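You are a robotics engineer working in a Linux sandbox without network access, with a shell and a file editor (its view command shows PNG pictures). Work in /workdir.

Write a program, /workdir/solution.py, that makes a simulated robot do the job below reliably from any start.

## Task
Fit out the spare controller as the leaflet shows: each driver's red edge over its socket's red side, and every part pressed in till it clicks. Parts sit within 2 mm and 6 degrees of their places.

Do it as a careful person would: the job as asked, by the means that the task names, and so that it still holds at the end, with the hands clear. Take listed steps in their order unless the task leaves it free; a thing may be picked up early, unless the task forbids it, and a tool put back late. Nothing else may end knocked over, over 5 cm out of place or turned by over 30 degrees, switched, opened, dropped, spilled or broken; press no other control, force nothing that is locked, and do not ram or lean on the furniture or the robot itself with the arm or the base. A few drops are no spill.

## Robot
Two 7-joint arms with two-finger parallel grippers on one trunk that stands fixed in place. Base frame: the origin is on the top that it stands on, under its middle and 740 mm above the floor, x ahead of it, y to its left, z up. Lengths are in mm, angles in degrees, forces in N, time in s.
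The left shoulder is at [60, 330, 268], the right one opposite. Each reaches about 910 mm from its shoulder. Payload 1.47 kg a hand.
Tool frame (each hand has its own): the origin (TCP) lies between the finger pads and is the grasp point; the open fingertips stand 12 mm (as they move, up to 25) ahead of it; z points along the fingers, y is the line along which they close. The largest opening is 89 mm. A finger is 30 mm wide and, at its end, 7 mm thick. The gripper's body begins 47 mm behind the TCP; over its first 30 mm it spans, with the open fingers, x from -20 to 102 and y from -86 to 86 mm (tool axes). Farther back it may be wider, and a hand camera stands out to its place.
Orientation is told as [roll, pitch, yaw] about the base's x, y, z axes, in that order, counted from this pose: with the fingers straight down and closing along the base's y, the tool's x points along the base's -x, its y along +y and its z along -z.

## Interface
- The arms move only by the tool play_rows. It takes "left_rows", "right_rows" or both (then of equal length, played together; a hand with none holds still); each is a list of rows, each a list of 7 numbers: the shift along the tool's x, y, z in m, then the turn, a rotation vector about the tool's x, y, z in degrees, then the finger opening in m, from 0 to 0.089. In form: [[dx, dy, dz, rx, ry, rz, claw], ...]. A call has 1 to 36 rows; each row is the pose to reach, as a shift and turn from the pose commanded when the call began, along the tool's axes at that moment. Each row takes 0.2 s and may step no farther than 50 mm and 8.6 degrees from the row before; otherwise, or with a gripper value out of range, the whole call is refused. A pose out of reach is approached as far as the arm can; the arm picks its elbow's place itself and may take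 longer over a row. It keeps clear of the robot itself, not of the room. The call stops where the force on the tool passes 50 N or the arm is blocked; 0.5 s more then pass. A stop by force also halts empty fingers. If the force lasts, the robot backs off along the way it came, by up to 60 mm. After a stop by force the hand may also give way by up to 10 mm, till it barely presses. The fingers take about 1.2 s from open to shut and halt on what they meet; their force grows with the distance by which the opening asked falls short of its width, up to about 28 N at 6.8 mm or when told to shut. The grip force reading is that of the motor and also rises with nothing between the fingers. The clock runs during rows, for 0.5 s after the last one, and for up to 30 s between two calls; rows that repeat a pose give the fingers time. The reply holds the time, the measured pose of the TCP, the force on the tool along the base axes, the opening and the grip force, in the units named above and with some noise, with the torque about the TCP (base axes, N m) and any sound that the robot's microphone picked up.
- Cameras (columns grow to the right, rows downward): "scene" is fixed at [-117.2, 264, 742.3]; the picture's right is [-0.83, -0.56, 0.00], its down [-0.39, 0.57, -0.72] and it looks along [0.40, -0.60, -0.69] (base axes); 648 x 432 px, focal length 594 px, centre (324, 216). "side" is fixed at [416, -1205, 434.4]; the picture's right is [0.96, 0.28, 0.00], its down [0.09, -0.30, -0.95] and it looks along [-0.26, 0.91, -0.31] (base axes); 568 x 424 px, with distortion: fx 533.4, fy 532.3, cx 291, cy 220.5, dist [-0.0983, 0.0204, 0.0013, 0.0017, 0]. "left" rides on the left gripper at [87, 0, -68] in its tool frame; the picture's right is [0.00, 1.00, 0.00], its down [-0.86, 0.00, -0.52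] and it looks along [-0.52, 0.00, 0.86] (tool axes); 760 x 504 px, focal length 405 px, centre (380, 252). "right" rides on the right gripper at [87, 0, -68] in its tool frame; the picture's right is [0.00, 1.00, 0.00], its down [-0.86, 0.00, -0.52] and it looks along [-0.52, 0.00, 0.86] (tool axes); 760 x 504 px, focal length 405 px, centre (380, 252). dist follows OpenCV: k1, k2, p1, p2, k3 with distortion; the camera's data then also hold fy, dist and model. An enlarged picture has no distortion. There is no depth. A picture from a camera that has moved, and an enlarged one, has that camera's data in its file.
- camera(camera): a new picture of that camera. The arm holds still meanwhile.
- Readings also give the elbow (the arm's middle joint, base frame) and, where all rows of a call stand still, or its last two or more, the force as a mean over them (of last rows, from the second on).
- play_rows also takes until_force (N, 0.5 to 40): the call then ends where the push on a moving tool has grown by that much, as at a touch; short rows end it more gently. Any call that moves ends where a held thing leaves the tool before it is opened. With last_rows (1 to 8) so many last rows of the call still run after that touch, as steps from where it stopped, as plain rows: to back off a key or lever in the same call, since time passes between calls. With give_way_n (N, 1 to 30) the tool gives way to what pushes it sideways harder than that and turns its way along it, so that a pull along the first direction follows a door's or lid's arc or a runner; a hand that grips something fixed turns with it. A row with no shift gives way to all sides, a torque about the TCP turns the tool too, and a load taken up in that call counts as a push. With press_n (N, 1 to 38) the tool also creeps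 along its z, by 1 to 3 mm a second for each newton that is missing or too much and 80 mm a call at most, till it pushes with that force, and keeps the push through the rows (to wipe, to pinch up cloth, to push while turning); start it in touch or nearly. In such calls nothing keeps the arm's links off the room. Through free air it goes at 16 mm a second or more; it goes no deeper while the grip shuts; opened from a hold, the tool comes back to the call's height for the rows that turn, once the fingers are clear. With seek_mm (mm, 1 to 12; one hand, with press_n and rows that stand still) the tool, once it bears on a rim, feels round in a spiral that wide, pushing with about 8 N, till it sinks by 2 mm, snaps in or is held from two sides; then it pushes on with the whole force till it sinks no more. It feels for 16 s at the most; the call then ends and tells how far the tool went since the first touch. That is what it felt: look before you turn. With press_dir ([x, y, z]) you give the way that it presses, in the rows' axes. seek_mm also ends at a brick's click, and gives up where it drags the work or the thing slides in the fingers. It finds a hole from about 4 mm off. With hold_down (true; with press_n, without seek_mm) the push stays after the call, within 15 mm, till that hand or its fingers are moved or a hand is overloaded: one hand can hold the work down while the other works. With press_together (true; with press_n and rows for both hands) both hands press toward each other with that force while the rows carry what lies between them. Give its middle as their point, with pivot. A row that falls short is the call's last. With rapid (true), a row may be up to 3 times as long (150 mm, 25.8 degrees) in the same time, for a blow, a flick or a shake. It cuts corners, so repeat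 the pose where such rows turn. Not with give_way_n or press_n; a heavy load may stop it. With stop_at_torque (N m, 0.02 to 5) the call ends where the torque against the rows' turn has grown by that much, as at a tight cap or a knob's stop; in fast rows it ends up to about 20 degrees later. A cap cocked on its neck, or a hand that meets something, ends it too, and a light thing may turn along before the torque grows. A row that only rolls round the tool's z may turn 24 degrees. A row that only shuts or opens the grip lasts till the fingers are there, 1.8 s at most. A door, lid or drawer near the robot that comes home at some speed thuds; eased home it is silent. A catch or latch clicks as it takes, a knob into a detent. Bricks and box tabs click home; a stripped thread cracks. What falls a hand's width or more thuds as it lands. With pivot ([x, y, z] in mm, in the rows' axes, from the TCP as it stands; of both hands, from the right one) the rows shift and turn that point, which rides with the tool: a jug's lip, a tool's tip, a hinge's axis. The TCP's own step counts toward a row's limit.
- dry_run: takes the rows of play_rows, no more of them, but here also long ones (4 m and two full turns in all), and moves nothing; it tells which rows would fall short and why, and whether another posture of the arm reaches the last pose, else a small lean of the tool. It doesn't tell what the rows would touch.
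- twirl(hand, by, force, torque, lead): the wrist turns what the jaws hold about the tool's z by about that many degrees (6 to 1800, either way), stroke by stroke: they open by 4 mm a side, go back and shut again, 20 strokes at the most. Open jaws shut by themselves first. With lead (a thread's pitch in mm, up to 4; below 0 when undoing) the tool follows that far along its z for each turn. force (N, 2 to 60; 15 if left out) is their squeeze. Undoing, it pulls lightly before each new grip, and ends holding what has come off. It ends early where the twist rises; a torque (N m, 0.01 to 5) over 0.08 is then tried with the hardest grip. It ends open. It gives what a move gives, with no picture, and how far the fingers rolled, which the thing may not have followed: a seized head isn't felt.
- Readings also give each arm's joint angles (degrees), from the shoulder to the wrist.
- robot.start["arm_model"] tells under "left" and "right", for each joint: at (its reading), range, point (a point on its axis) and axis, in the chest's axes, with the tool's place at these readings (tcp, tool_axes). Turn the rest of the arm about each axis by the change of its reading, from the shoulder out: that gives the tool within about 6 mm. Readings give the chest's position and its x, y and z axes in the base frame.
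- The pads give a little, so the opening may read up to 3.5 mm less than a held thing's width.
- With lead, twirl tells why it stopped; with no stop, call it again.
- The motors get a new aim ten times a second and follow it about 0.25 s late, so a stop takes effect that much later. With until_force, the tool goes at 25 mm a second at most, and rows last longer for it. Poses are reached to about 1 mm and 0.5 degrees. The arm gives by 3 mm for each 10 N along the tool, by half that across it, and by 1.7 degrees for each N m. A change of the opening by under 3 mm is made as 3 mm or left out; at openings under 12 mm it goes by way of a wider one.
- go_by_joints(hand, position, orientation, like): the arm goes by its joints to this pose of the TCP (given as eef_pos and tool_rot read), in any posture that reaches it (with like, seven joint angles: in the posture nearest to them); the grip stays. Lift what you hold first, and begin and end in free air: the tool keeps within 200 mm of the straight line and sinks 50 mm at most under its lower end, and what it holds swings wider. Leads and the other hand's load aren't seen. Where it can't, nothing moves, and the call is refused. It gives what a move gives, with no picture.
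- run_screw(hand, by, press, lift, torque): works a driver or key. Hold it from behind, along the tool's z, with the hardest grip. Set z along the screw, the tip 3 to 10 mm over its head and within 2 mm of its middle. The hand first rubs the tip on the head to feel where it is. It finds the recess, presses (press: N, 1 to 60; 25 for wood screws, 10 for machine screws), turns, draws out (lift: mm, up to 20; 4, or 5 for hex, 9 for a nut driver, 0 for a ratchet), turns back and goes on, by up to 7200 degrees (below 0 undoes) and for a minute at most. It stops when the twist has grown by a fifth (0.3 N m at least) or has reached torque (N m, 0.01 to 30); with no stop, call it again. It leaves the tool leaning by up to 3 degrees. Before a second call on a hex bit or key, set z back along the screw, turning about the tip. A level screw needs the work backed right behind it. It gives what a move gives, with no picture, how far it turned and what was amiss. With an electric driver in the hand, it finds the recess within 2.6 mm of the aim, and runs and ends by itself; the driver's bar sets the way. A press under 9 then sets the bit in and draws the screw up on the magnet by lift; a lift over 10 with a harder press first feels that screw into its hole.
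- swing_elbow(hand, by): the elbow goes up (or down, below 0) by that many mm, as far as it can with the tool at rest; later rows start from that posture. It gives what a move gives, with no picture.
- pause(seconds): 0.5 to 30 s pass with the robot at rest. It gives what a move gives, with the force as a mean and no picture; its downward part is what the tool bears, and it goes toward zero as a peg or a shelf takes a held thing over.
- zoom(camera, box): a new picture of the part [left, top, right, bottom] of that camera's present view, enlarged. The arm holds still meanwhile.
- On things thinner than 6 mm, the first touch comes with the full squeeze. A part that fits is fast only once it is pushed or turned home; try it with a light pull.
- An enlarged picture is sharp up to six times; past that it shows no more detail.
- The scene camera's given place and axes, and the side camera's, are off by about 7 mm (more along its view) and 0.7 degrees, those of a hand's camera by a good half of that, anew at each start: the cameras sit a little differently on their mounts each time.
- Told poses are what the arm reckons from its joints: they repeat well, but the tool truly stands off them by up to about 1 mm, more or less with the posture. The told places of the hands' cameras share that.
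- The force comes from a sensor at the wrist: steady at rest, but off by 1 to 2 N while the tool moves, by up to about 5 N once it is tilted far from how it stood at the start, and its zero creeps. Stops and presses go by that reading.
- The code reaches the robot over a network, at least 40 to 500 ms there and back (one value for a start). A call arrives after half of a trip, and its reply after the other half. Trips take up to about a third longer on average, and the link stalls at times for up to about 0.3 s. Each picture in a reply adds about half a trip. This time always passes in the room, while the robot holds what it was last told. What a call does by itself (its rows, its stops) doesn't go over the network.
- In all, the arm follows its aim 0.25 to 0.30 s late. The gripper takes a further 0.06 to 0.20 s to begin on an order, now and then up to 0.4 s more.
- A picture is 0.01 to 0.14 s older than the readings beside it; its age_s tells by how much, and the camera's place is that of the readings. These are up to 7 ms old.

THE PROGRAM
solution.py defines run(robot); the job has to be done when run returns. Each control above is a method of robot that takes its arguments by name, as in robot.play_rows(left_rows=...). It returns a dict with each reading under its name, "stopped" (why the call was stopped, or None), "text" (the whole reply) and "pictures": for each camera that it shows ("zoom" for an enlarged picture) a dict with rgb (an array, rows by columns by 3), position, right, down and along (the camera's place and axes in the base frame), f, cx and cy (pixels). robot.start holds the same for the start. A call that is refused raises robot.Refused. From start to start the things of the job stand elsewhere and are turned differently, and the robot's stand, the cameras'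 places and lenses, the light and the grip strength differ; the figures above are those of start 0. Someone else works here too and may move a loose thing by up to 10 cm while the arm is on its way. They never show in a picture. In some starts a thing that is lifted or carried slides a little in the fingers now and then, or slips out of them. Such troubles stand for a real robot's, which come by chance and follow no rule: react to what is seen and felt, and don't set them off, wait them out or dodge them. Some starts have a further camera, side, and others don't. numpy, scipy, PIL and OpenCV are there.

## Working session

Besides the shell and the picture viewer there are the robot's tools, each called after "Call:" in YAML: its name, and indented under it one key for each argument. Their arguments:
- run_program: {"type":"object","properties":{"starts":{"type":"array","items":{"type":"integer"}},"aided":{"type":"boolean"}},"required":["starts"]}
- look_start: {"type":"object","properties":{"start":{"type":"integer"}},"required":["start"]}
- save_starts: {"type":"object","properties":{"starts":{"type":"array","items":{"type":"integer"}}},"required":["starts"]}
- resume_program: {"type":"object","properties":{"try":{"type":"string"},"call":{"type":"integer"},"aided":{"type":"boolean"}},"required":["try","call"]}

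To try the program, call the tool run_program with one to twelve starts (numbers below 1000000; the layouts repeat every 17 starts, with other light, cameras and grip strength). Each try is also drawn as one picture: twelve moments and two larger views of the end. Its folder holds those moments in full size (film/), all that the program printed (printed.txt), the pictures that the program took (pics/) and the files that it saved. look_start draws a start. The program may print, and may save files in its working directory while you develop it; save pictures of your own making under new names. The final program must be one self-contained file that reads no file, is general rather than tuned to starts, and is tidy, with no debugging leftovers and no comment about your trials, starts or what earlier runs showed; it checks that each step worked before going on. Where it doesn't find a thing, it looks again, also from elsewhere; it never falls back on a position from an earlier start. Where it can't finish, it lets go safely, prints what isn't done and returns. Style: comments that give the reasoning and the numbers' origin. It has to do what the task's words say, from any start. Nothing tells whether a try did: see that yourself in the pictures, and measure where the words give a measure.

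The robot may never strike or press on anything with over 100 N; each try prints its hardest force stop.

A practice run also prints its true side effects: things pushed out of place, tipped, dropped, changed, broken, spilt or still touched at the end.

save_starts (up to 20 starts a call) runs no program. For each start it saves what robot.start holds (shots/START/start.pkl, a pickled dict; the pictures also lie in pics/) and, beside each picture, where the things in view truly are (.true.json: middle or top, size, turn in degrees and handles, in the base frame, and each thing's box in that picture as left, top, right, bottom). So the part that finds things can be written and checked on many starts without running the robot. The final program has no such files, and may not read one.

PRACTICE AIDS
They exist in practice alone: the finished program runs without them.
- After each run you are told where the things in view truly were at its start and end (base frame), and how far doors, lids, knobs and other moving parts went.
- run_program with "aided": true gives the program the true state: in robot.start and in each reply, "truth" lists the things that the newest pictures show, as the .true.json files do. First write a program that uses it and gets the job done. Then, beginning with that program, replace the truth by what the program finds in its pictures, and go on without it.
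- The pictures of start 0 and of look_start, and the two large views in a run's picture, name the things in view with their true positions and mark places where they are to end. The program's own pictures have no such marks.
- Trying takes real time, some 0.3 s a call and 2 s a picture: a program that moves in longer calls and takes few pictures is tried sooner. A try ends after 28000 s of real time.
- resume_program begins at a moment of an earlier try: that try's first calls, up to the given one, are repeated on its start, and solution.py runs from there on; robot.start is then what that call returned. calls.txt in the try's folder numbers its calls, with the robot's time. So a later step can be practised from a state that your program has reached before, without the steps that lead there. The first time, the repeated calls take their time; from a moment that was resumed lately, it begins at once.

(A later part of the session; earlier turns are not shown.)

View /workdir/pics/ov0.png

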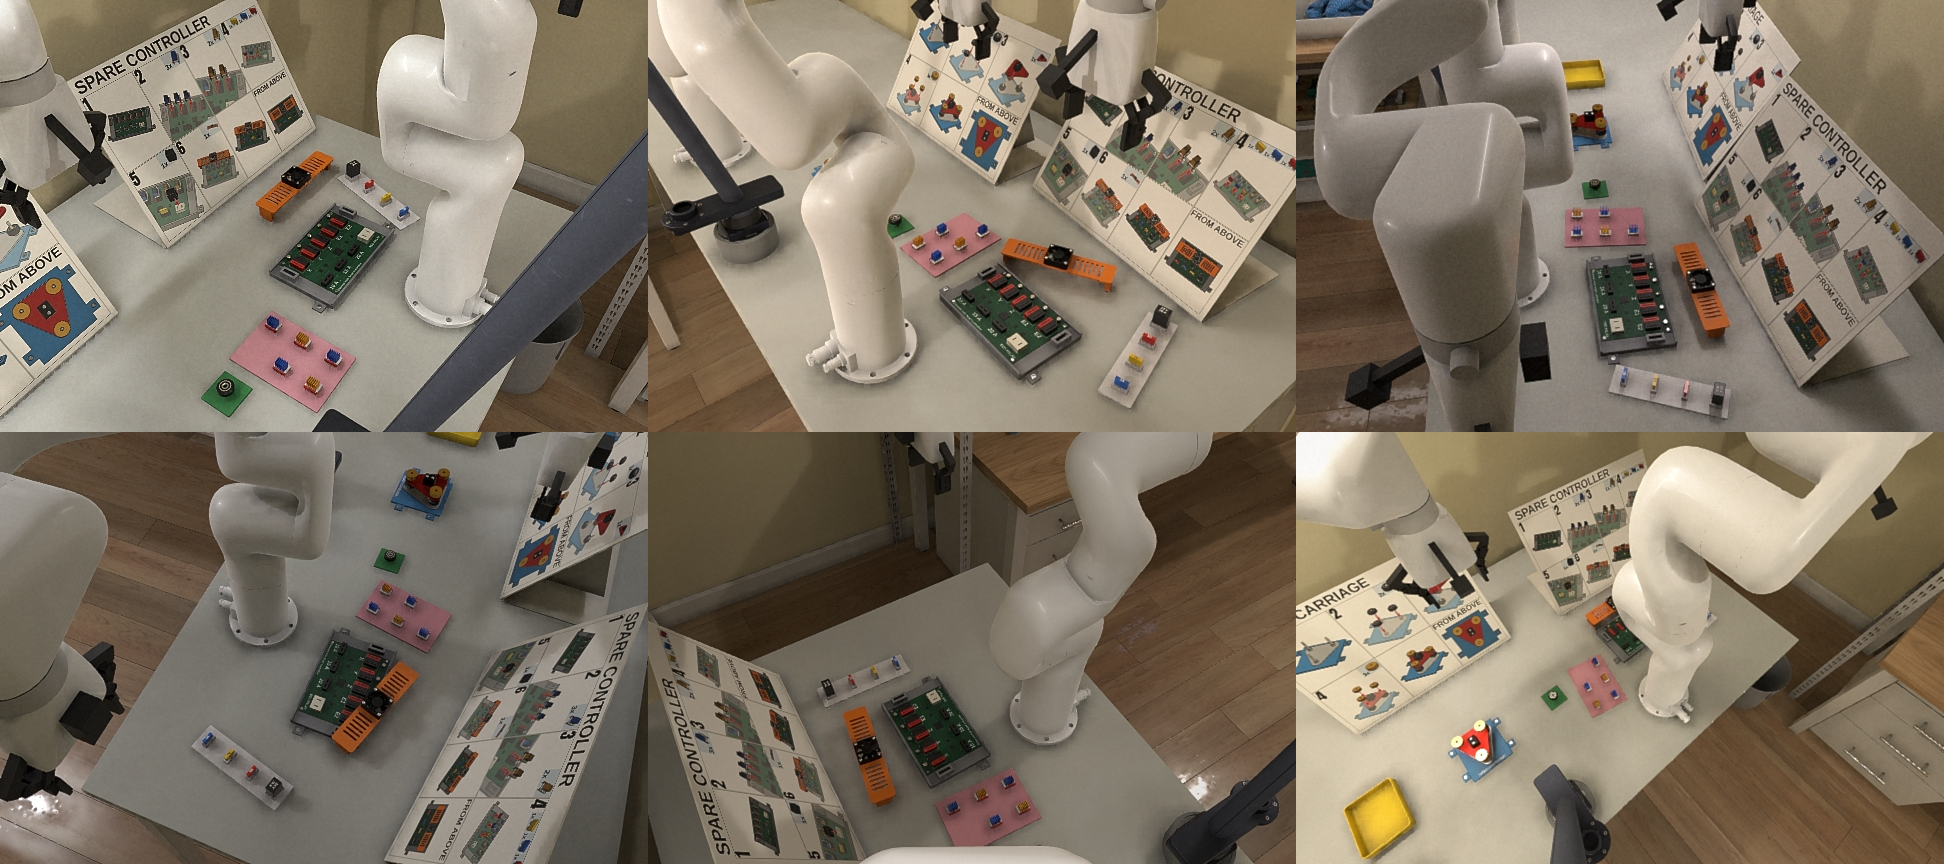

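View /workdir/pics/ov1.png

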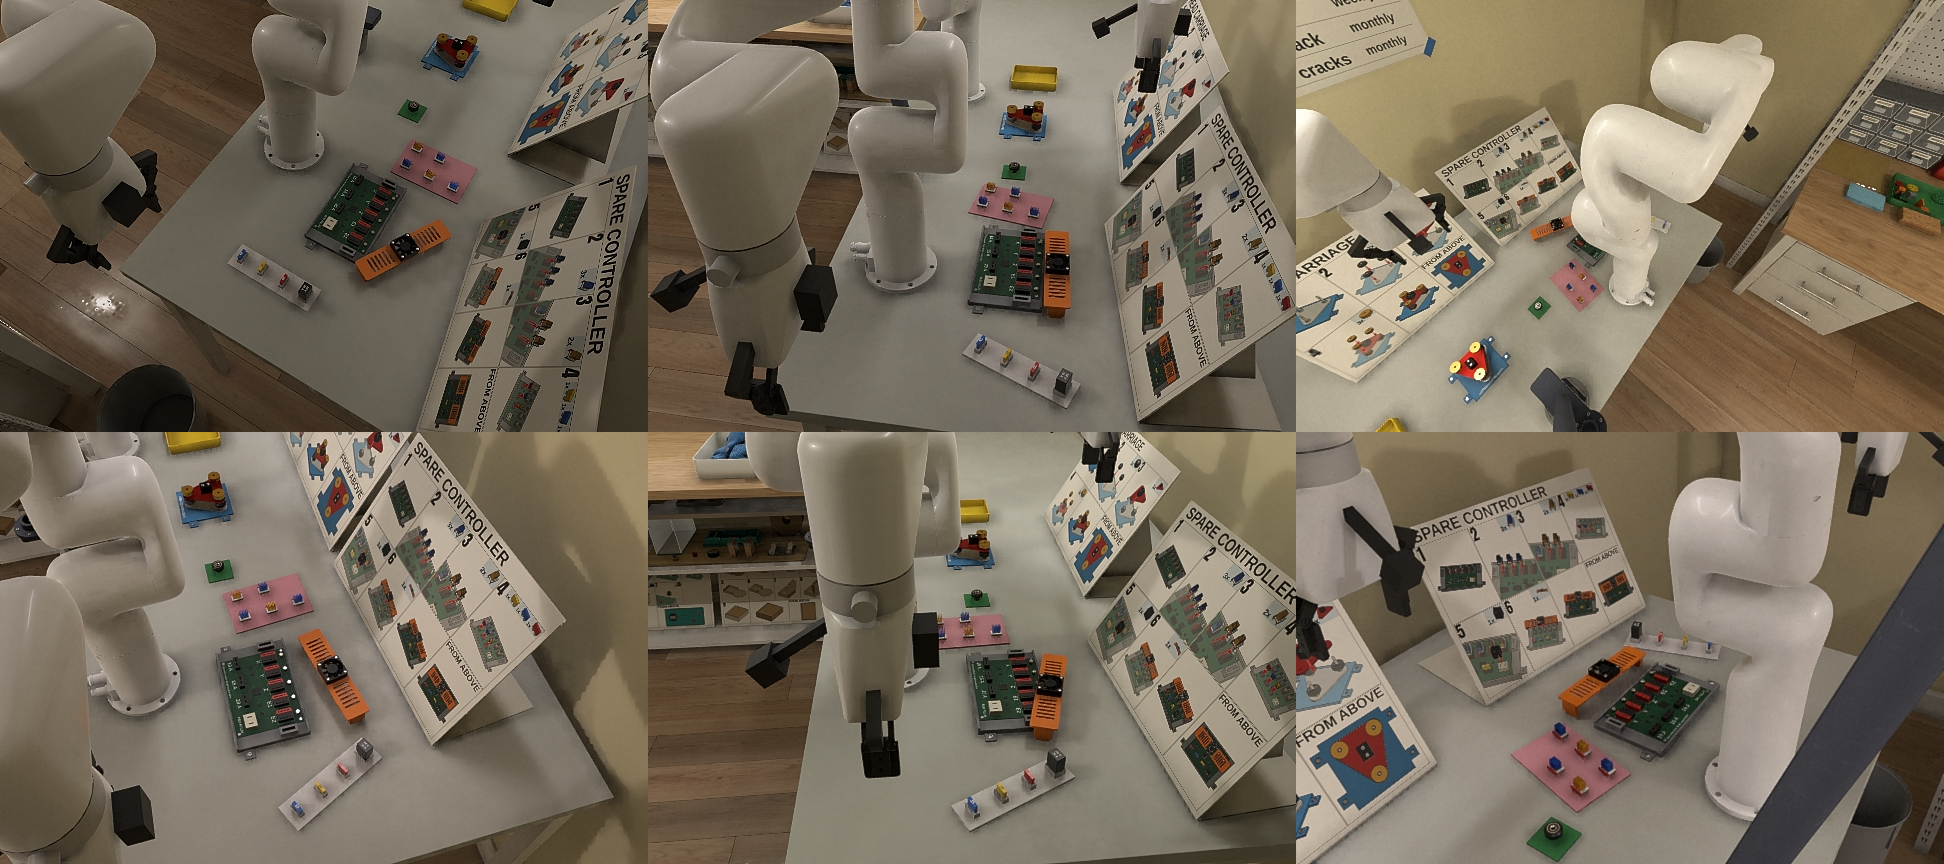

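View /workdir/pics/ov2.png

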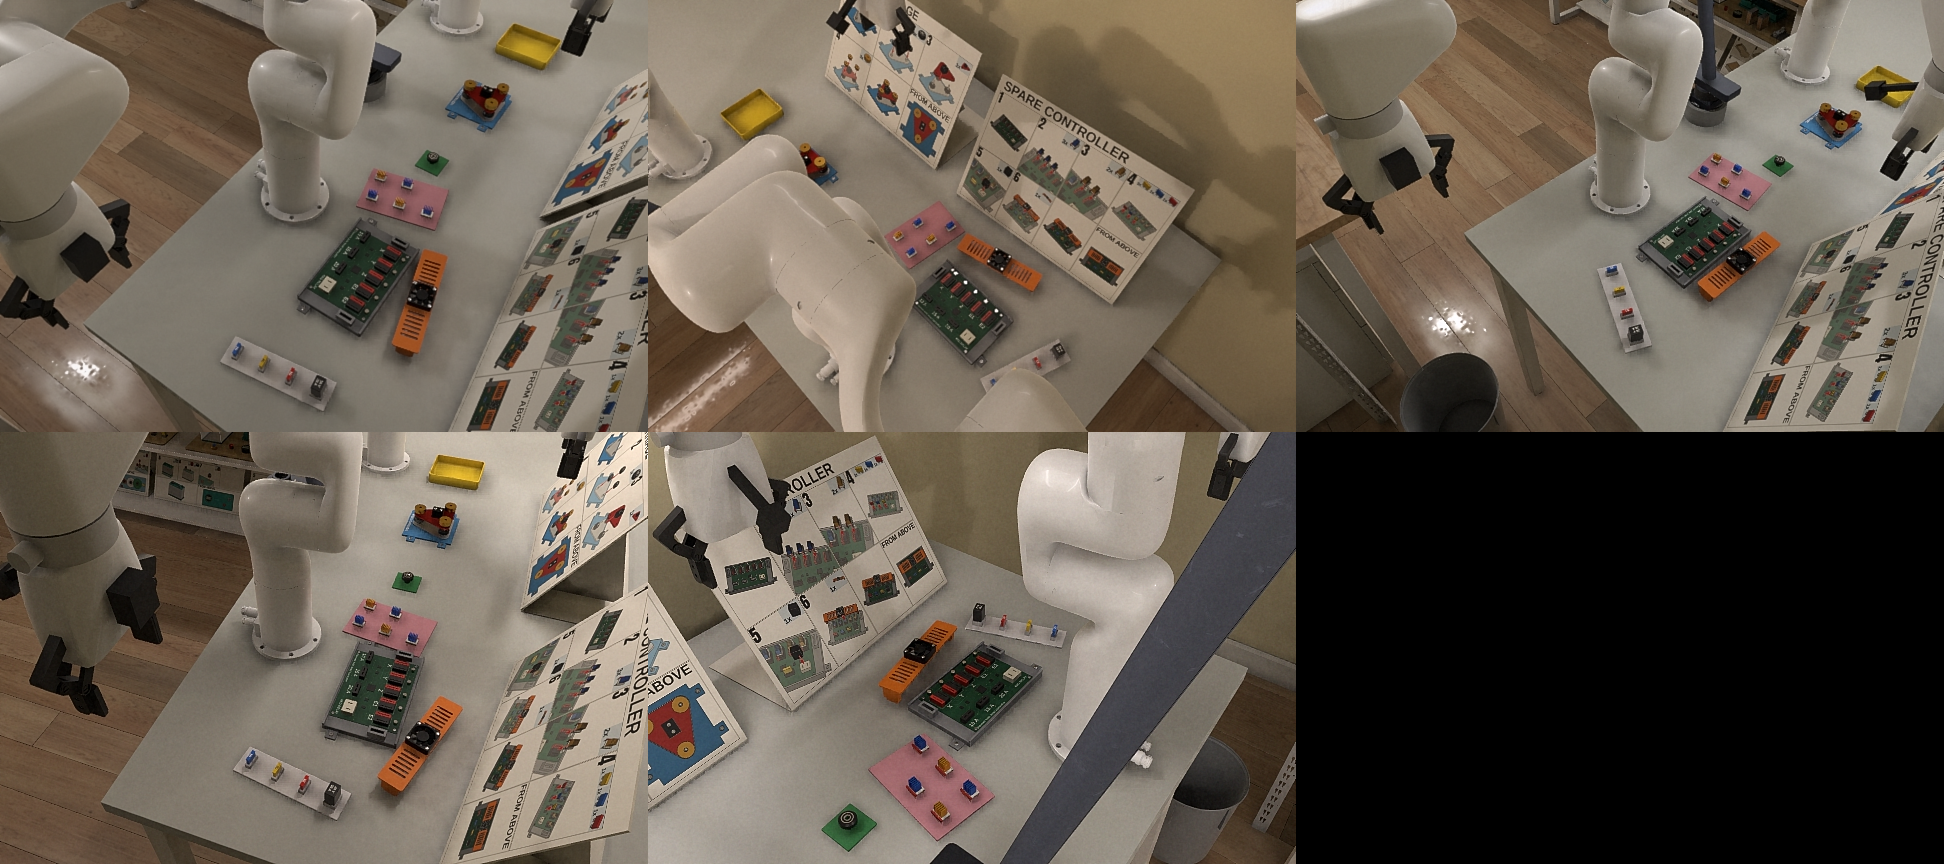

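Call:
look_start:
  start: 3

```text
time_s: 0.0
left_eef_pos: [459.9, -56.8, 220.9]
left_tool_rot: [-0.1, -0.1, 0.0]
left_contact_force: [-0.1, 0.1, -0.1]
left_torque: [-0.01, -0.01, 0.0]
left_width: 88.8
left_grip_force: 0.0
left_joint angles: [35.3, 17.0, 10.1, 96.7, -3.2, 66.4, -133.8]
left_elbow: [164.9, 244.1, 533.1]
right_eef_pos: [68.3, -730.5, 331.0]
right_tool_rot: [-0.1, 0.0, 0.0]
right_contact_force: [0.1, 0.1, 0.1]
right_torque: [-0.01, 0.01, 0.0]
right_width: 88.8
right_grip_force: 0.0
right_joint angles: [-79.5, -15.5, -8.0, 115.9, -2.2, 79.4, 93.1]
right_elbow: [47.9, -303.9, 563.9]
chest position: [-0.1, -0.0, 268.3]
chest axes: [[1.0, 0.0, 0.0], [0.0, 1.0, 0.0], [0.0, 0.0, 1.0]]
pictures: runs/002_start3/pics/000_scene.png, runs/002_start3/pics/000_right.png, runs/002_start3/pics/000_left.png, runs/002_start3/pics/000_side.png
```

View /workdir/runs/002_start3/pics/000_scene.png

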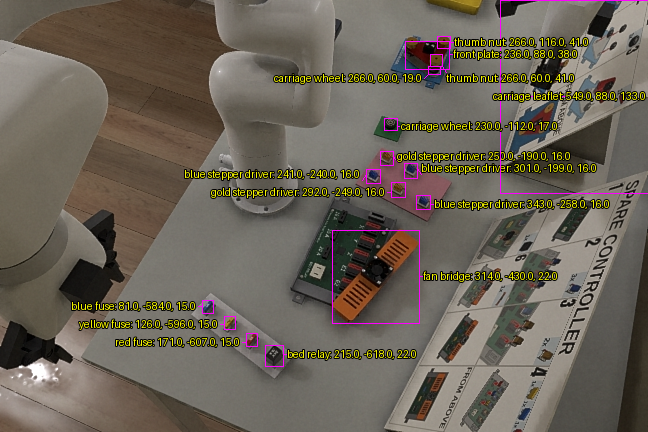

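View /workdir/runs/002_start3/pics/000_side.png

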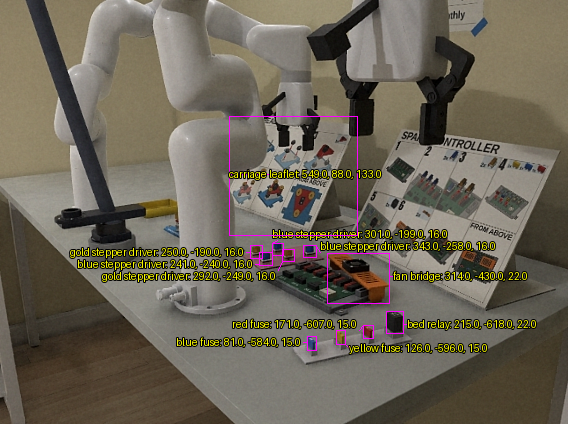

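```bash
cd /workdir; mkdir -p dev; cat > dev/lib0.py <<'E'
import numpy as np, cv2, pickle, json
from scipy.spatial.transform import Rotation as Rot
R0=np.diag([-1.,1.,-1.])
def rpy2R(rpy): return Rot.from_euler('xyz',rpy,degrees=True).as_matrix()@R0
def R2rpy(R): return Rot.from_matrix(R@R0.T).as_euler('xyz',degrees=True)
class Arm:
    def __init__(s,robot,side='right'):
        s.r=robot; s.side=side; s.take(robot.start); s.sync(); s.w=s.last[side+'_width']/1000
        s.w=min(s.w,0.089)
    def take(s,rep):
        s.last=rep
        s.mp=np.array(rep[s.side+'_eef_pos'],float); s.mR=rpy2R(rep[s.side+'_tool_rot'])
        return rep
    def sync(s): s.p=s.mp.copy(); s.R=s.mR.copy()
    def rows(s,p,R,w,step=40,turn=8):
        d=s.R.T@(np.array(p,float)-s.p); rv=Rot.from_matrix(s.R.T@R).as_rotvec(degrees=True)
        n=max(1,int(np.ceil(max(np.linalg.norm(d)/step,np.linalg.norm(rv)/turn))))
        return [[*(d*k/n/1000),*(rv*k/n),w] for k in range(1,n+1)]
    def move(s,p,rpy=None,w=None,step=40,hold=0,**kw):
        R=s.R if rpy is None else rpy2R(rpy)
        if w is not None: s.w=w/1000
        rows=s.rows(p,R,s.w,step); rows+= [rows[-1]]*hold
        rows=[[float(x) for x in r] for r in rows]
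        rep=s.take(s.r.play_rows(**{s.side+'_rows':rows},**kw))
        s.p=np.array(p,float); s.R=R
        if rep['stopped'] or np.linalg.norm(s.mp-s.p)>3: 
            print('STOP',rep['stopped'],s.mp,s.p); s.sync()
        return rep
E
cat dev/lib0.py > solution.py; cat >> solution.py <<'E'
def run(robot):
    a=Arm(robot)
    print(robot.start.get('truth'))
    r=a.move([330,-560,300]); print(r['text']); print(list(r.keys()), list(r['pictures']))
    r=a.move([380,-380,300]); print(r['text'])
    r=robot.camera(camera='right'); print(r['text']); print(r.get('truth'))
    r=a.move([380,-380,230],[0,-25,0]); print(r['text'])
    r=robot.camera(camera='right')
    for box in [[0,0,380,252],[380,0,760,252],[190,0,570,252],[190,200,570,452],[0,200,380,452],[380,200,760,452]]:
        r=robot.zoom(camera='right',box=box); print(r['text'],r['pictures']['zoom']['rgb'].shape,{k:v for k,v in r['pictures']['zoom'].items() if k!='rgb'})
    r=a.move([300,-330,200],[0,0,90]); print(r['text'])
    r=robot.camera(camera='right')
    r=a.move([260,-330,150],[0,0,180]); print(r['text'])
    r=robot.camera(camera='right'); print(r.get('truth'))
E
```

```text
(no output)
```

Call:
run_program:
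  starts: [0]
  aided: true

```text
start 0: the program ran to its end; ended at 17 s after 15 calls; force stops 0; side effects: none; picture: runs/003_start0/film.png
truly, at the start (base frame, mm): blue stepper driver middle [137.0, -131.0, 16.0], turned -90.0 degrees; blue stepper driver middle [188.0, -80.0, 16.0], turned -90.0 degrees; blue stepper driver middle [241.0, -130.0, 16.0], turned -90.0 degrees; gold stepper driver middle [189.0, -130.0, 16.0], turned -90.0 degrees; gold stepper driver middle [136.0, -81.0, 16.0], turned -90.0 degrees; red fuse middle [283.0, -473.0, 15.0], turned -108.0 degrees; blue fuse middle [195.0, -444.0, 15.0], turned -108.0 degrees; yellow fuse middle [239.0, -458.0, 15.0], turned -108.0 degrees; bed relay middle [326.0, -487.0, 22.0], turned -108.0 degrees; fan bridge middle [391.0, -396.0, 22.0], turned -91.0 degrees; carriage leaflet middle [549.0, 188.0, 133.0], turned -90.0 degrees; carriage wheel middle [230.0, -12.0, 17.0], turned -90.0 degrees; thumb nut middle [266.0, 160.0, 41.0], turned -90.0 degrees; wheel stand middle [230.0, -12.0, 9.0], turned -90.0 degrees; carriage wheel middle [266.0, 160.0, 19.0], turned -90.0 degrees; front plate middle [236.0, 188.0, 38.0], turned -90.0 degrees
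truly, at the end (base frame, mm): blue stepper driver middle [137.0, -131.0, 16.0], turned -90.0 degrees; blue stepper driver middle [188.0, -80.0, 16.0], turned -90.0 degrees; blue stepper driver middle [241.0, -130.0, 16.0], turned -90.0 degrees; gold stepper driver middle [189.0, -130.0, 16.0], turned -90.0 degrees; gold stepper driver middle [136.0, -81.0, 16.0], turned -90.0 degrees; red fuse middle [283.0, -473.0, 15.0], turned -108.0 degrees; blue fuse middle [195.0, -444.0, 15.0], turned -108.0 degrees; yellow fuse middle [239.0, -458.0, 15.0], turned -108.0 degrees; bed relay middle [326.0, -487.0, 22.0], turned -108.0 degrees; fan bridge middle [391.0, -396.0, 22.0], turned -91.0 degrees; fuse stand middle [261.0, -466.0, 7.0], turned -108.0 degrees; carriage leaflet middle [549.0, 188.0, 133.0], turned -90.0 degrees; antistatic mat middle [188.0, -105.0, 2.0], turned -90.0 degrees; controller leaflet middle [576.0, -372.0, 133.0], turned -92.0 degrees; carriage wheel middle [230.0, -12.0, 17.0], turned -90.0 degrees; thumb nut middle [266.0, 160.0, 41.0], turned -90.0 degrees
7.8, 3.9, 172.4, 3.9, 65.4, -3.4]
right_elbow: [-158.9, -312.0, 469.1]
right joints allow a turn about the tool's z of: [180.0, -240.0]
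chest position: [0.0, -0.2, 268.1]
chest axes: [[1.0, 0.0, 0.0], [0.0, 1.0, 0.0], [0.0, 0.0, 1.0]]
[{'name': 'blue stepper driver', 'centre': [137.0, -131.0, 16.0], 'size': [16.0, 20.0, 23.0], 'yaw': -90.0, 'tilt': 0, 'foot_top_z': [4.0, 27.0]}, {'name': 'blue stepper driver', 'centre': [188.0, -80.0, 16.0], 'size': [16.0, 20.0, 23.0], 'yaw': -90.0, 'tilt': 0, 'foot_top_z': [4.0, 27.0]}, {'name': 'blue stepper driver', 'centre': [241.0, -130.0, 16.0], 'size': [16.0, 20.0, 23.0], 'yaw': -90.0, 'tilt': 0, 'foot_top_z': [4.0, 27.0]}, {'name': 'gold stepper driver', 'centre': [189.0, -130.0, 16.0], 'size': [16.0, 20.0, 23.0], 'yaw': -90.0, 'tilt': 0, 'foot_top_z': [4.0, 27.0]}, {'name': 'gold stepper driver', 'centre': [136.0, -81.0, 16.0], 'size': [16.0, 20.0, 23.0], 'yaw': -90.0, 'tilt': 0, 'foot_top_z': [4.0, 27.0]}, {'name': 'red fuse', 'centre': [283.0, -473.0, 15.0], 'size': [19.0, 5.0, 19.0], 'yaw': -108.0, 'tilt': 0, 'foot_top_z': [6.0, 25.0]}, {'name': 'blue fuse', 'centre': [195.0, -444.0, 15.0], 'size': [19.0, 5.0, 19.0], 'yaw': -108.0, 'tilt': 0, 'foot_top_z': [6.0, 25.0]}, {'name': 'yellow fuse', 'centre': [239.0, -458.0, 15.0], 'size': [19.0, 5.0, 19.0], 'yaw': -108.0, 'tilt': 0, 'foot_top_z': [6.0, 25.0]}, {'name': 'bed relay', 'centre': [326.0, -487.0, 22.0], 'size': [22.0, 16.0, 32.0], 'yaw': -108.0, 'tilt': 0, 'foot_top_z': [6.0, 38.0]}, {'name': 'fan bridge', 'centre': [391.0, -396.0, 22.0], 'size': [184.0, 42.0, 44.0], 'yaw': -91.0, 'tilt': 0, 'foot_top_z': [0.0, 45.0]}, {'name': 'fuse stand', 'centre': [261.0, -466.0, 7.0], 'size': [48.0, 176.0, 13.0], 'yaw': -108.0, 'tilt': 0, 'foot_top_z': [0.0, 13.0]}, {'name': 'carriage leaflet', 'centre': [549.0, 188.0, 133.0], 'size': [420.0, 193.0, 265.0], 'yaw': -90.0, 'tilt': 0, 'foot_top_z': [0.0, 265.0]}, {'name':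 'antistatic mat', 'centre': [188.0, -105.0, 2.0], 'size': [100.0, 150.0, 4.0], 'yaw': -90.0, 'tilt': 0, 'foot_top_z': [0.0, 4.0]}, {'name': 'controller leaflet', 'centre': [576.0, -372.0, 133.0], 'size': [420.0, 193.0, 265.0], 'yaw': -92.0, 'tilt': 0, 'foot_top_z': [0.0, 265.0]}, {'name': 'carriage wheel', 'centre': [230.0, -12.0, 17.0], 'size': [24.0, 24.0, 10.0], 'yaw': -90.0, 'tilt': 0, 'foot_top_z': [12.0, 22.0]}, {'name': 'thumb nut', 'centre': [266.0, 160.0, 41.0], 'size': [25.0, 25.0, 14.0], 'yaw': -90.0, 'tilt': 0, 'foot_top_z': [34.0, 48.0]}]
```

```bash
cd /workdir; ls runs/003_start0 runs/003_start0/pics; cat runs/003_start0/calls.txt; cut -c1-400 runs/003_start0/printed.txt | grep -v -E '^left_|^chest' | head -90
```

```text
runs/003_start0:
calls.txt
film
film.png
pics
printed.txt
solution.py

runs/003_start0/pics:
000_left.json
000_left.png
000_right.json
000_right.png
000_scene.json
000_scene.png
000_side.json
000_side.png
003_right.json
003_right.png
006_right.json
006_right.png
007_zoom.json
007_zoom.png
008_zoom.json
008_zoom.png
009_zoom.json
009_zoom.png
010_zoom.json
010_zoom.png
011_zoom.json
011_zoom.png
012_zoom.json
012_zoom.png
015_right.json
015_right.png
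017_right.json
017_right.png
1 3.1 s play_rows
2 5.0 s play_rows
3 5.2 s camera
4 7.7 s play_rows
5 7.9 s camera
6 8.2 s zoom
7 8.5 s zoom
8 8.8 s zoom
9 9.1 s zoom
10 9.4 s zoom
11 9.7 s zoom
12 13.0 s play_rows
13 13.2 s camera
14 16.4 s play_rows
15 16.6 s camera
[{'name': 'blue stepper driver', 'centre': [137.0, -131.0, 16.0], 'size': [16.0, 20.0, 23.0], 'yaw': -90.0, 'tilt': 0, 'foot_top_z': [4.0, 27.0]}, {'name': 'blue stepper driver', 'centre': [188.0, -80.0, 16.0], 'size': [16.0, 20.0, 23.0], 'yaw': -90.0, 'tilt': 0, 'foot_top_z': [4.0, 27.0]}, {'name': 'blue stepper driver', 'centre': [241.0, -130.0, 16.0], 'size': [16.0, 20.0, 23.0], 'yaw': -90.0, '
time_s: 3.1
right_eef_pos: [330.0, -560.4, 300.4]
right_tool_rot: [0.0, -0.2, 0.0]
right_contact_force: [0.2, -0.2, 0.2]
right_torque: [0.03, 0.03, 0.01]
right_width: 88.8
right_grip_force: 0.0
right_joint angles: [-72.3, -27.5, 25.7, 128.4, 12.0, 77.0, 128.1]
right_elbow: [53.1, -234.1, 550.0]
right joints allow a turn about the tool's z of: [110.0, -360.0]
['stopped', 'text', 'time_s', 'left_eef_pos', 'left_tool_rot', 'left_contact_force', 'left_torque', 'left_width', 'left_grip_force', 'left_joint angles', 'left_elbow', 'right_eef_pos', 'right_tool_rot', 'right_contact_force', 'right_torque', 'right_width', 'right_grip_force', 'right_joint angles', 'right_elbow', "right joints allow a turn about the tool's z of", 'chest position', 'chest axes', 'tr
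time_s: 5.0
right_eef_pos: [379.6, -380.0, 300.1]
right_tool_rot: [-0.1, -0.2, 0.0]
right_contact_force: [0.0, -0.3, 0.2]
right_torque: [0.04, 0.01, 0.01]
right_width: 88.8
right_grip_force: 0.0
right_joint angles: [-61.4, -42.0, 38.0, 132.1, 24.6, 83.7, 146.0]
right_elbow: [9.0, -168.9, 512.8]
right joints allow a turn about the tool's z of: [80.0, -360.0]
taken
[{'name': 'blue stepper driver', 'centre': [137.0, -131.0, 16.0], 'size': [16.0, 20.0, 23.0], 'yaw': -90.0, 'tilt': 0, 'foot_top_z': [4.0, 27.0]}, {'name': 'blue stepper driver', 'centre': [188.0, -80.0, 16.0], 'size': [16.0, 20.0, 23.0], 'yaw': -90.0, 'tilt': 0, 'foot_top_z': [4.0, 27.0]}, {'name': 'blue stepper driver', 'centre': [241.0, -130.0, 16.0], 'size': [16.0, 20.0, 23.0], 'yaw': -90.0, '
time_s: 7.7
right_eef_pos: [380.5, -379.8, 230.6]
right_tool_rot: [-0.2, -24.8, 0.2]
right_contact_force: [-0.1, -0.1, 0.1]
right_torque: [0.01, -0.01, 0.04]
right_width: 88.8
right_grip_force: 0.1
right_joint angles: [-48.0, -58.4, 33.1, 161.4, 46.9, 55.5, 134.5]
right_elbow: [-70.0, -142.8, 459.1]
right joints allow a turn about the tool's z of: [50.0, -360.0]
2.00 times; it has an f, cx and cy of its own (504, 760, 3) {'position': array([ 273.6, -379.5,  255.1]), 'right': array([-0.001 ,  1.    , -0.0029]), 'down': array([0.5599, 0.0029, 0.8286]), 'along': array([ 8.286e-01, -8.000e-04, -5.599e-01]), 'f': 810.4, 'cx': 760.0, 'cy': 504.0, 'age_s': 0.038}
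2.00 times; it has an f, cx and cy of its own (504, 760, 3) {'position': array([ 273.6, -379.5,  255.1]), 'right': array([-9.0e-04,  1.0e+00, -2.9e-03]), 'down': array([0.5599, 0.0029, 0.8285]), 'along': array([ 8.286e-01, -8.000e-04, -5.599e-01]), 'f': 810.4, 'cx': 0.0, 'cy': 504.0, 'age_s': 0.038}
2.00 times; it has an f, cx and cy of its own (504, 760, 3) {'position': array([ 273.6, -379.5,  255.1]), 'right': array([-9.0e-04,  1.0e+00, -2.9e-03]), 'down': array([0.5599, 0.0029, 0.8286]), 'along': array([ 0.8286, -0.0009, -0.5599]), 'f': 810.4, 'cx': 380.0, 'cy': 504.0, 'age_s': 0.016}
2.00 times; it has an f, cx and cy of its own (504, 760, 3) {'position': array([ 273.6, -379.5,  255.1]), 'right': array([-9.e-04,  1.e+00, -3.e-03]), 'down': array([0.5599, 0.003 , 0.8286]), 'along': array([ 0.8286, -0.0009, -0.5599]), 'f': 810.4, 'cx': 380.0, 'cy': 104.0, 'age_s': 0.027}
2.00 times; it has an f, cx and cy of its own (504, 760, 3) {'position': array([ 273.6, -379.5,  255.1]), 'right': array([-9.0e-04,  1.0e+00, -2.9e-03]), 'down': array([0.5599, 0.0029, 0.8286]), 'along': array([ 0.8286, -0.0009, -0.5599]), 'f': 810.4, 'cx': 760.0, 'cy': 104.0, 'age_s': 0.028}
2.00 times; it has an f, cx and cy of its own (504, 760, 3) {'position': array([ 273.6, -379.5,  255.1]), 'right': array([-9.e-04,  1.e+00, -3.e-03]), 'down': array([0.5599, 0.0029, 0.8286]), 'along': array([ 0.8286, -0.0009, -0.5599]), 'f': 810.4, 'cx': 0.0, 'cy': 104.0, 'age_s': 0.025}
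time_s: 13.0
right_eef_pos: [300.0, -329.8, 200.1]
right_tool_rot: [-0.1, 0.1, 89.9]
right_contact_force: [0.1, -0.2, 0.0]
right_torque: [0.04, 0.01, 0.0]
right_width: 88.8
right_grip_force: 0.2
right_joint angles: [-27.4, -52.4, 23.8, 159.3, 19.6, 71.6, 71.3]
right_elbow: [-110.1, -217.9, 485.1]
right joints allow a turn about the tool's z of: [120.0, -340.0]
time_s: 16.4
right_eef_pos: [260.1, -329.6, 149.3]
right_tool_rot: [-0.3, 0.1, -179.9]
right_contact_force: [0.0, 0.0, 0.3]
right_torque: [0.01, 0.01, 0.01]
right_width: 88.8
right_grip_force: 0.1
right_joint angles: [-3.8, -57.8, 3.9, 172.4, 3.9, 65.4, -3.4]
right_elbow: [-158.9, -312.0, 469.1]
right joints allow a turn about the tool's z of: [180.0, -240.0]
[{'name': 'blue stepper driver', 'centre': [137.0, -131.0, 16.0], 'size': [16.0, 20.0, 23.0], 'yaw': -90.0, 'tilt': 0, 'foot_top_z': [4.0, 27.0]}, {'name': 'blue stepper driver', 'centre': [188.0, -80.0, 16.0], 'size': [16.0, 20.0, 23.0], 'yaw': -90.0, 'tilt': 0, 'foot_top_z': [4.0, 27.0]}, {'name': 'blue stepper driver', 'centre': [241.0, -130.0, 16.0], 'size': [16.0, 20.0, 23.0], 'yaw': -90.0, '
```

```bash
cd /workdir; python3 -c "
import cv2,numpy as np
d='runs/003_start0/pics/'
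a=[cv2.imread(d+n+'.png')[::-1,::-1] for n in ['012_zoom','011_zoom','008_zoom','007_zoom']]
cv2.imwrite('pics/leaf.png',np.vstack([np.hstack(a[:2]),np.hstack(a[2:])]))
"
```

```text
(no output)
```

View /workdir/pics/leaf.png

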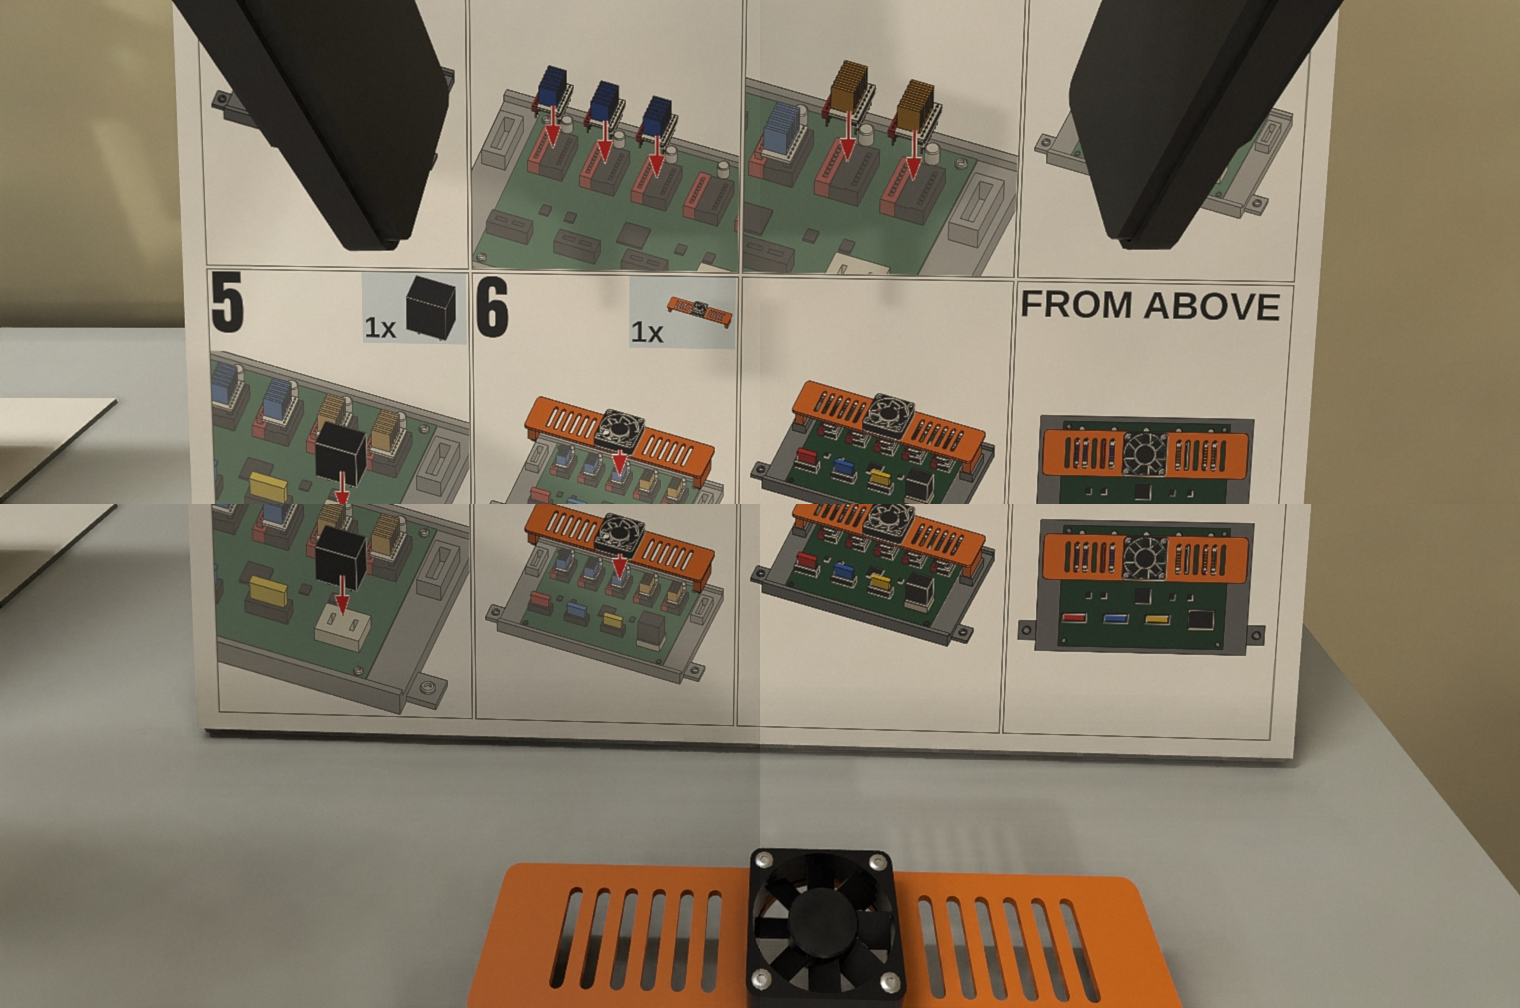

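View /workdir/runs/003_start0/pics/017_right.png

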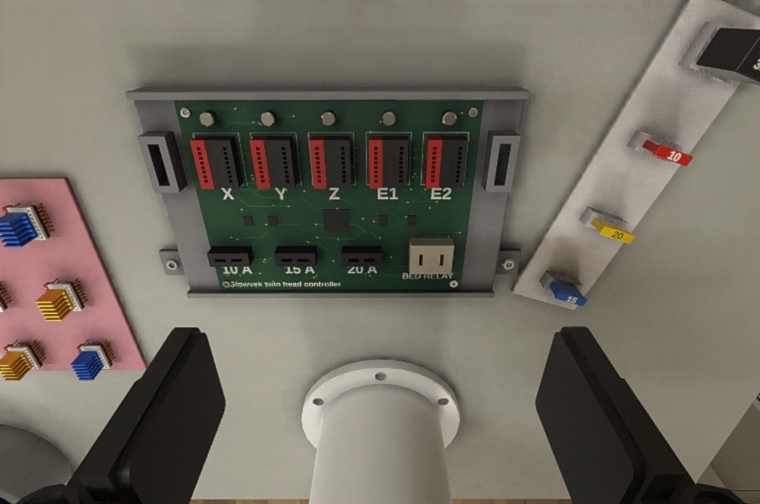

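```bash
cd /workdir; cat dev/lib0.py > solution.py; cat >> solution.py <<'E'
def proj(p,X):
    d=np.array(X,float)-p['position']; z=d@p['along']
    return np.array([p['cx']+p['f']*(d@p['right'])/z,p['cy']+p['f']*(d@p['down'])/z])
def run(robot):
    a=Arm(robot)
    def zoom(X,k):
        p=robot.camera(camera='right')['pictures']['right']
        u,v=proj(p,X); w,h=380/k,252/k
        u=min(max(u,w),760-w); v=min(max(v,h),504-h)
        r=robot.zoom(camera='right',box=[float(u-w),float(v-h),float(u+w),float(v+h)]); print(r['text'])
    def J(r): print(r['right_eef_pos'],r['right_tool_rot'],r['right_joint angles'],r['right_elbow'])
    J(a.move([330,-560,300]))
    J(a.move([350,-380,290],[0,-45,0]))
    robot.camera(camera='right')
    robot.zoom(camera='right',box=[190,100,570,352])
    J(a.move([300,-330,200],[0,0,90]))
    J(a.move([260,-330,150],[0,0,180]))
    J(a.move([260,-320,70],[0,0,180]))
    zoom([270,-320,20],2); zoom([270,-290,20],5); zoom([200,-290,20],5); zoom([200,-370,20],5); zoom([270,-400,20],4)
    J(a.move([241,-130,70],[0,0,180]))
    zoom([241,-130,16],5)
    J(a.move([241,-160,60],[0,0,90]))
    zoom([241,-130,16],5)
    J(a.move([241,-130,100],[0,0,180]))
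    J(a.move([260,-460,80],[0,0,180]))
    zoom([283,-473,16],5)
    J(a.move([326,-487,80],[0,0,180]))
    zoom([326,-487,22],4)
    J(a.move([300,-460,80],[0,0,252]))
    zoom([326,-487,22],4); zoom([283,-473,16],5)
    J(a.move([330,-396,100],[0,0,180]))
    J(a.move([391,-396,100],[0,0,180]))
    zoom([391,-396,22],1.3)
    J(a.move([391,-396,100],[0,0,90]))
    zoom([391,-396,22],1.3)
    J(a.move([330,-330,100],[0,0,180]))
    for x in [220,200,180,160]:
        for z in [120,80,50,25]:
            for yaw in [90,135,180,225,270]:
                rows=a.rows([x,-330,z],rpy2R([0,0,yaw]),0.03)
                r=robot.dry_run(right_rows=[[float(v) for v in q] for q in rows])
                print(x,z,yaw,r['text'][:300].replace('\n',' | '))
    print(r.keys())
E
```

```text
(no output)
```

Call:
run_program:
  starts: [0]

```text
start 0: the program ran to its end; ended at 65 s after 123 calls; force stops 0; side effects: none; picture: runs/004_start0/film.png
truly, at the start (base frame, mm): blue stepper driver middle [137.0, -131.0, 16.0], turned -90.0 degrees; blue stepper driver middle [188.0, -80.0, 16.0], turned -90.0 degrees; blue stepper driver middle [241.0, -130.0, 16.0], turned -90.0 degrees; gold stepper driver middle [189.0, -130.0, 16.0], turned -90.0 degrees; gold stepper driver middle [136.0, -81.0, 16.0], turned -90.0 degrees; red fuse middle [283.0, -473.0, 15.0], turned -108.0 degrees; blue fuse middle [195.0, -444.0, 15.0], turned -108.0 degrees; yellow fuse middle [239.0, -458.0, 15.0], turned -108.0 degrees; bed relay middle [326.0, -487.0, 22.0], turned -108.0 degrees; fan bridge middle [391.0, -396.0, 22.0], turned -91.0 degrees; carriage leaflet middle [549.0, 188.0, 133.0], turned -90.0 degrees; carriage wheel middle [230.0, -12.0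, 17.0], turned -90.0 degrees; thumb nut middle [266.0, 160.0, 41.0], turned -90.0 degrees; wheel stand middle [230.0, -12.0, 9.0], turned -90.0 degrees; carriage wheel middle [266.0, 160.0, 19.0], turned -90.0 degrees; front plate middle [236.0, 188.0, 38.0], turned -90.0 degrees
truly, at the end (base frame, mm): blue stepper driver middle [137.0, -131.0, 16.0], turned -90.0 degrees; blue stepper driver middle [188.0, -80.0, 16.0], turned -90.0 degrees; blue stepper driver middle [241.0, -130.0, 16.0], turned -90.0 degrees; gold stepper driver middle [189.0, -130.0, 16.0], turned -90.0 degrees; gold stepper driver middle [136.0, -81.0, 16.0], turned -90.0 degrees; red fuse middle [283.0, -473.0, 15.0], turned -108.0 degrees; blue fuse middle [195.0, -444.0, 15.0], turned -108.0 degrees; yellow fuse middle [239.0, -458.0, 15.0], turned -108.0 degrees; bed relay middle [326.0, -487.0, 22.0], turned -108.0 degrees; fan bridge middle [391.0, -396.0, 22.0], turned -91.0 degrees; fuse stand middle [261.0, -466.0, 7.0], turned -108.0 degrees; controller leaflet middle [576.0, -372.0, 133.0], turned -92.0 degrees; carriage leaflet middle [549.0, 188.0, 133.0], turned -90.0 degrees; antistatic mat middle [188.0, -105.0, 2.0], turned -90.0 degrees; carriage wheel middle [230.0, -12.0, 17.0], turned -90.0 degrees; thumb nut middle [266.0, 160.0, 41.0], turned -90.0 degrees
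would fall short: row 5, 6 (row 5: joint 2, 4 at its end (1 is at the shoulder); short by 21.0 mm and 5.0 degrees; no clear posture reaches the last pose from here)
160 80 270 right hand would fall short: row 9, 10, 11, 12 (row 9: joint 2, 4 at its end (1 is at the shoulder); short by 8.0 mm and 3.0 degrees; no clear posture reaches the last pose from here)
160 50 90 right hand would fall short: row 8, 9, 10, 11, 12 (row 8: joint 2, 4 at its end (1 is at the shoulder); short by 4.0 mm and 1.0 degrees; no clear posture reaches the last pose from here)
160 50 135 right hand would fall short: row 4, 5, 6 (row 4: joint 2, 4 at its end (1 is at the shoulder); short by 5.0 mm and 1.0 degrees; no clear posture reaches the last pose from here)
160 50 180 right hand would fall short: row 4, 5 (row 4: joint 4 at its end (1 is at the shoulder); short by 31.0 mm and 0.0 degrees; no clear posture reaches the last pose from here; it does with the tool turned by [-21.0, 21.0, 0.0] degrees about the base axes)
160 50 225 right hand would fall short: row 4, 5, 6 (row 4: joint 2, 4 at its end (1 is at the shoulder); short by 5.0 mm and 1.0 degrees; no clear posture reaches the last pose from here)
160 50 270 right hand would fall short: row 8, 9, 10, 11, 12 (row 8: joint 2, 4 at its end (1 is at the shoulder); short by 4.0 mm and 1.0 degrees; no clear posture reaches the last pose from here)
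160 25 90 right hand would fall short: row 8, 9, 10, 11, 12 (row 8: joint 4 at its end (1 is at the shoulder); short by 13.0 mm and 6.0 degrees; no clear posture reaches the last pose from here)
160 25 135 right hand would fall short: row 4, 5, 6 (row 4: joint 4 at its end (1 is at the shoulder); short by 16.0 mm and 4.0 degrees; no clear posture reaches the last pose from here)
160 25 180 right hand would fall short: row 4, 5 (row 4: joint 4 at its end (1 is at the shoulder); short by 37.0 mm and 0.0 degrees; no clear posture reaches the last pose from here; it does with the tool turned by [-21.0, 21.0, 0.0] degrees about the base axes)
160 25 225 right hand would fall short: row 4, 5, 6 (row 4: joint 4 at its end (1 is at the shoulder); short by 16.0 mm and 4.0 degrees; no clear posture reaches the last pose from here)
160 25 270 right hand would fall short: row 8, 9, 10, 11, 12 (row 8: joint 4 at its end (1 is at the shoulder); short by 13.0 mm and 6.0 degrees; no clear posture reaches the last pose from here)
dict_keys(['stopped', 'text', 'right hand would fall short', 'pictures'])
```

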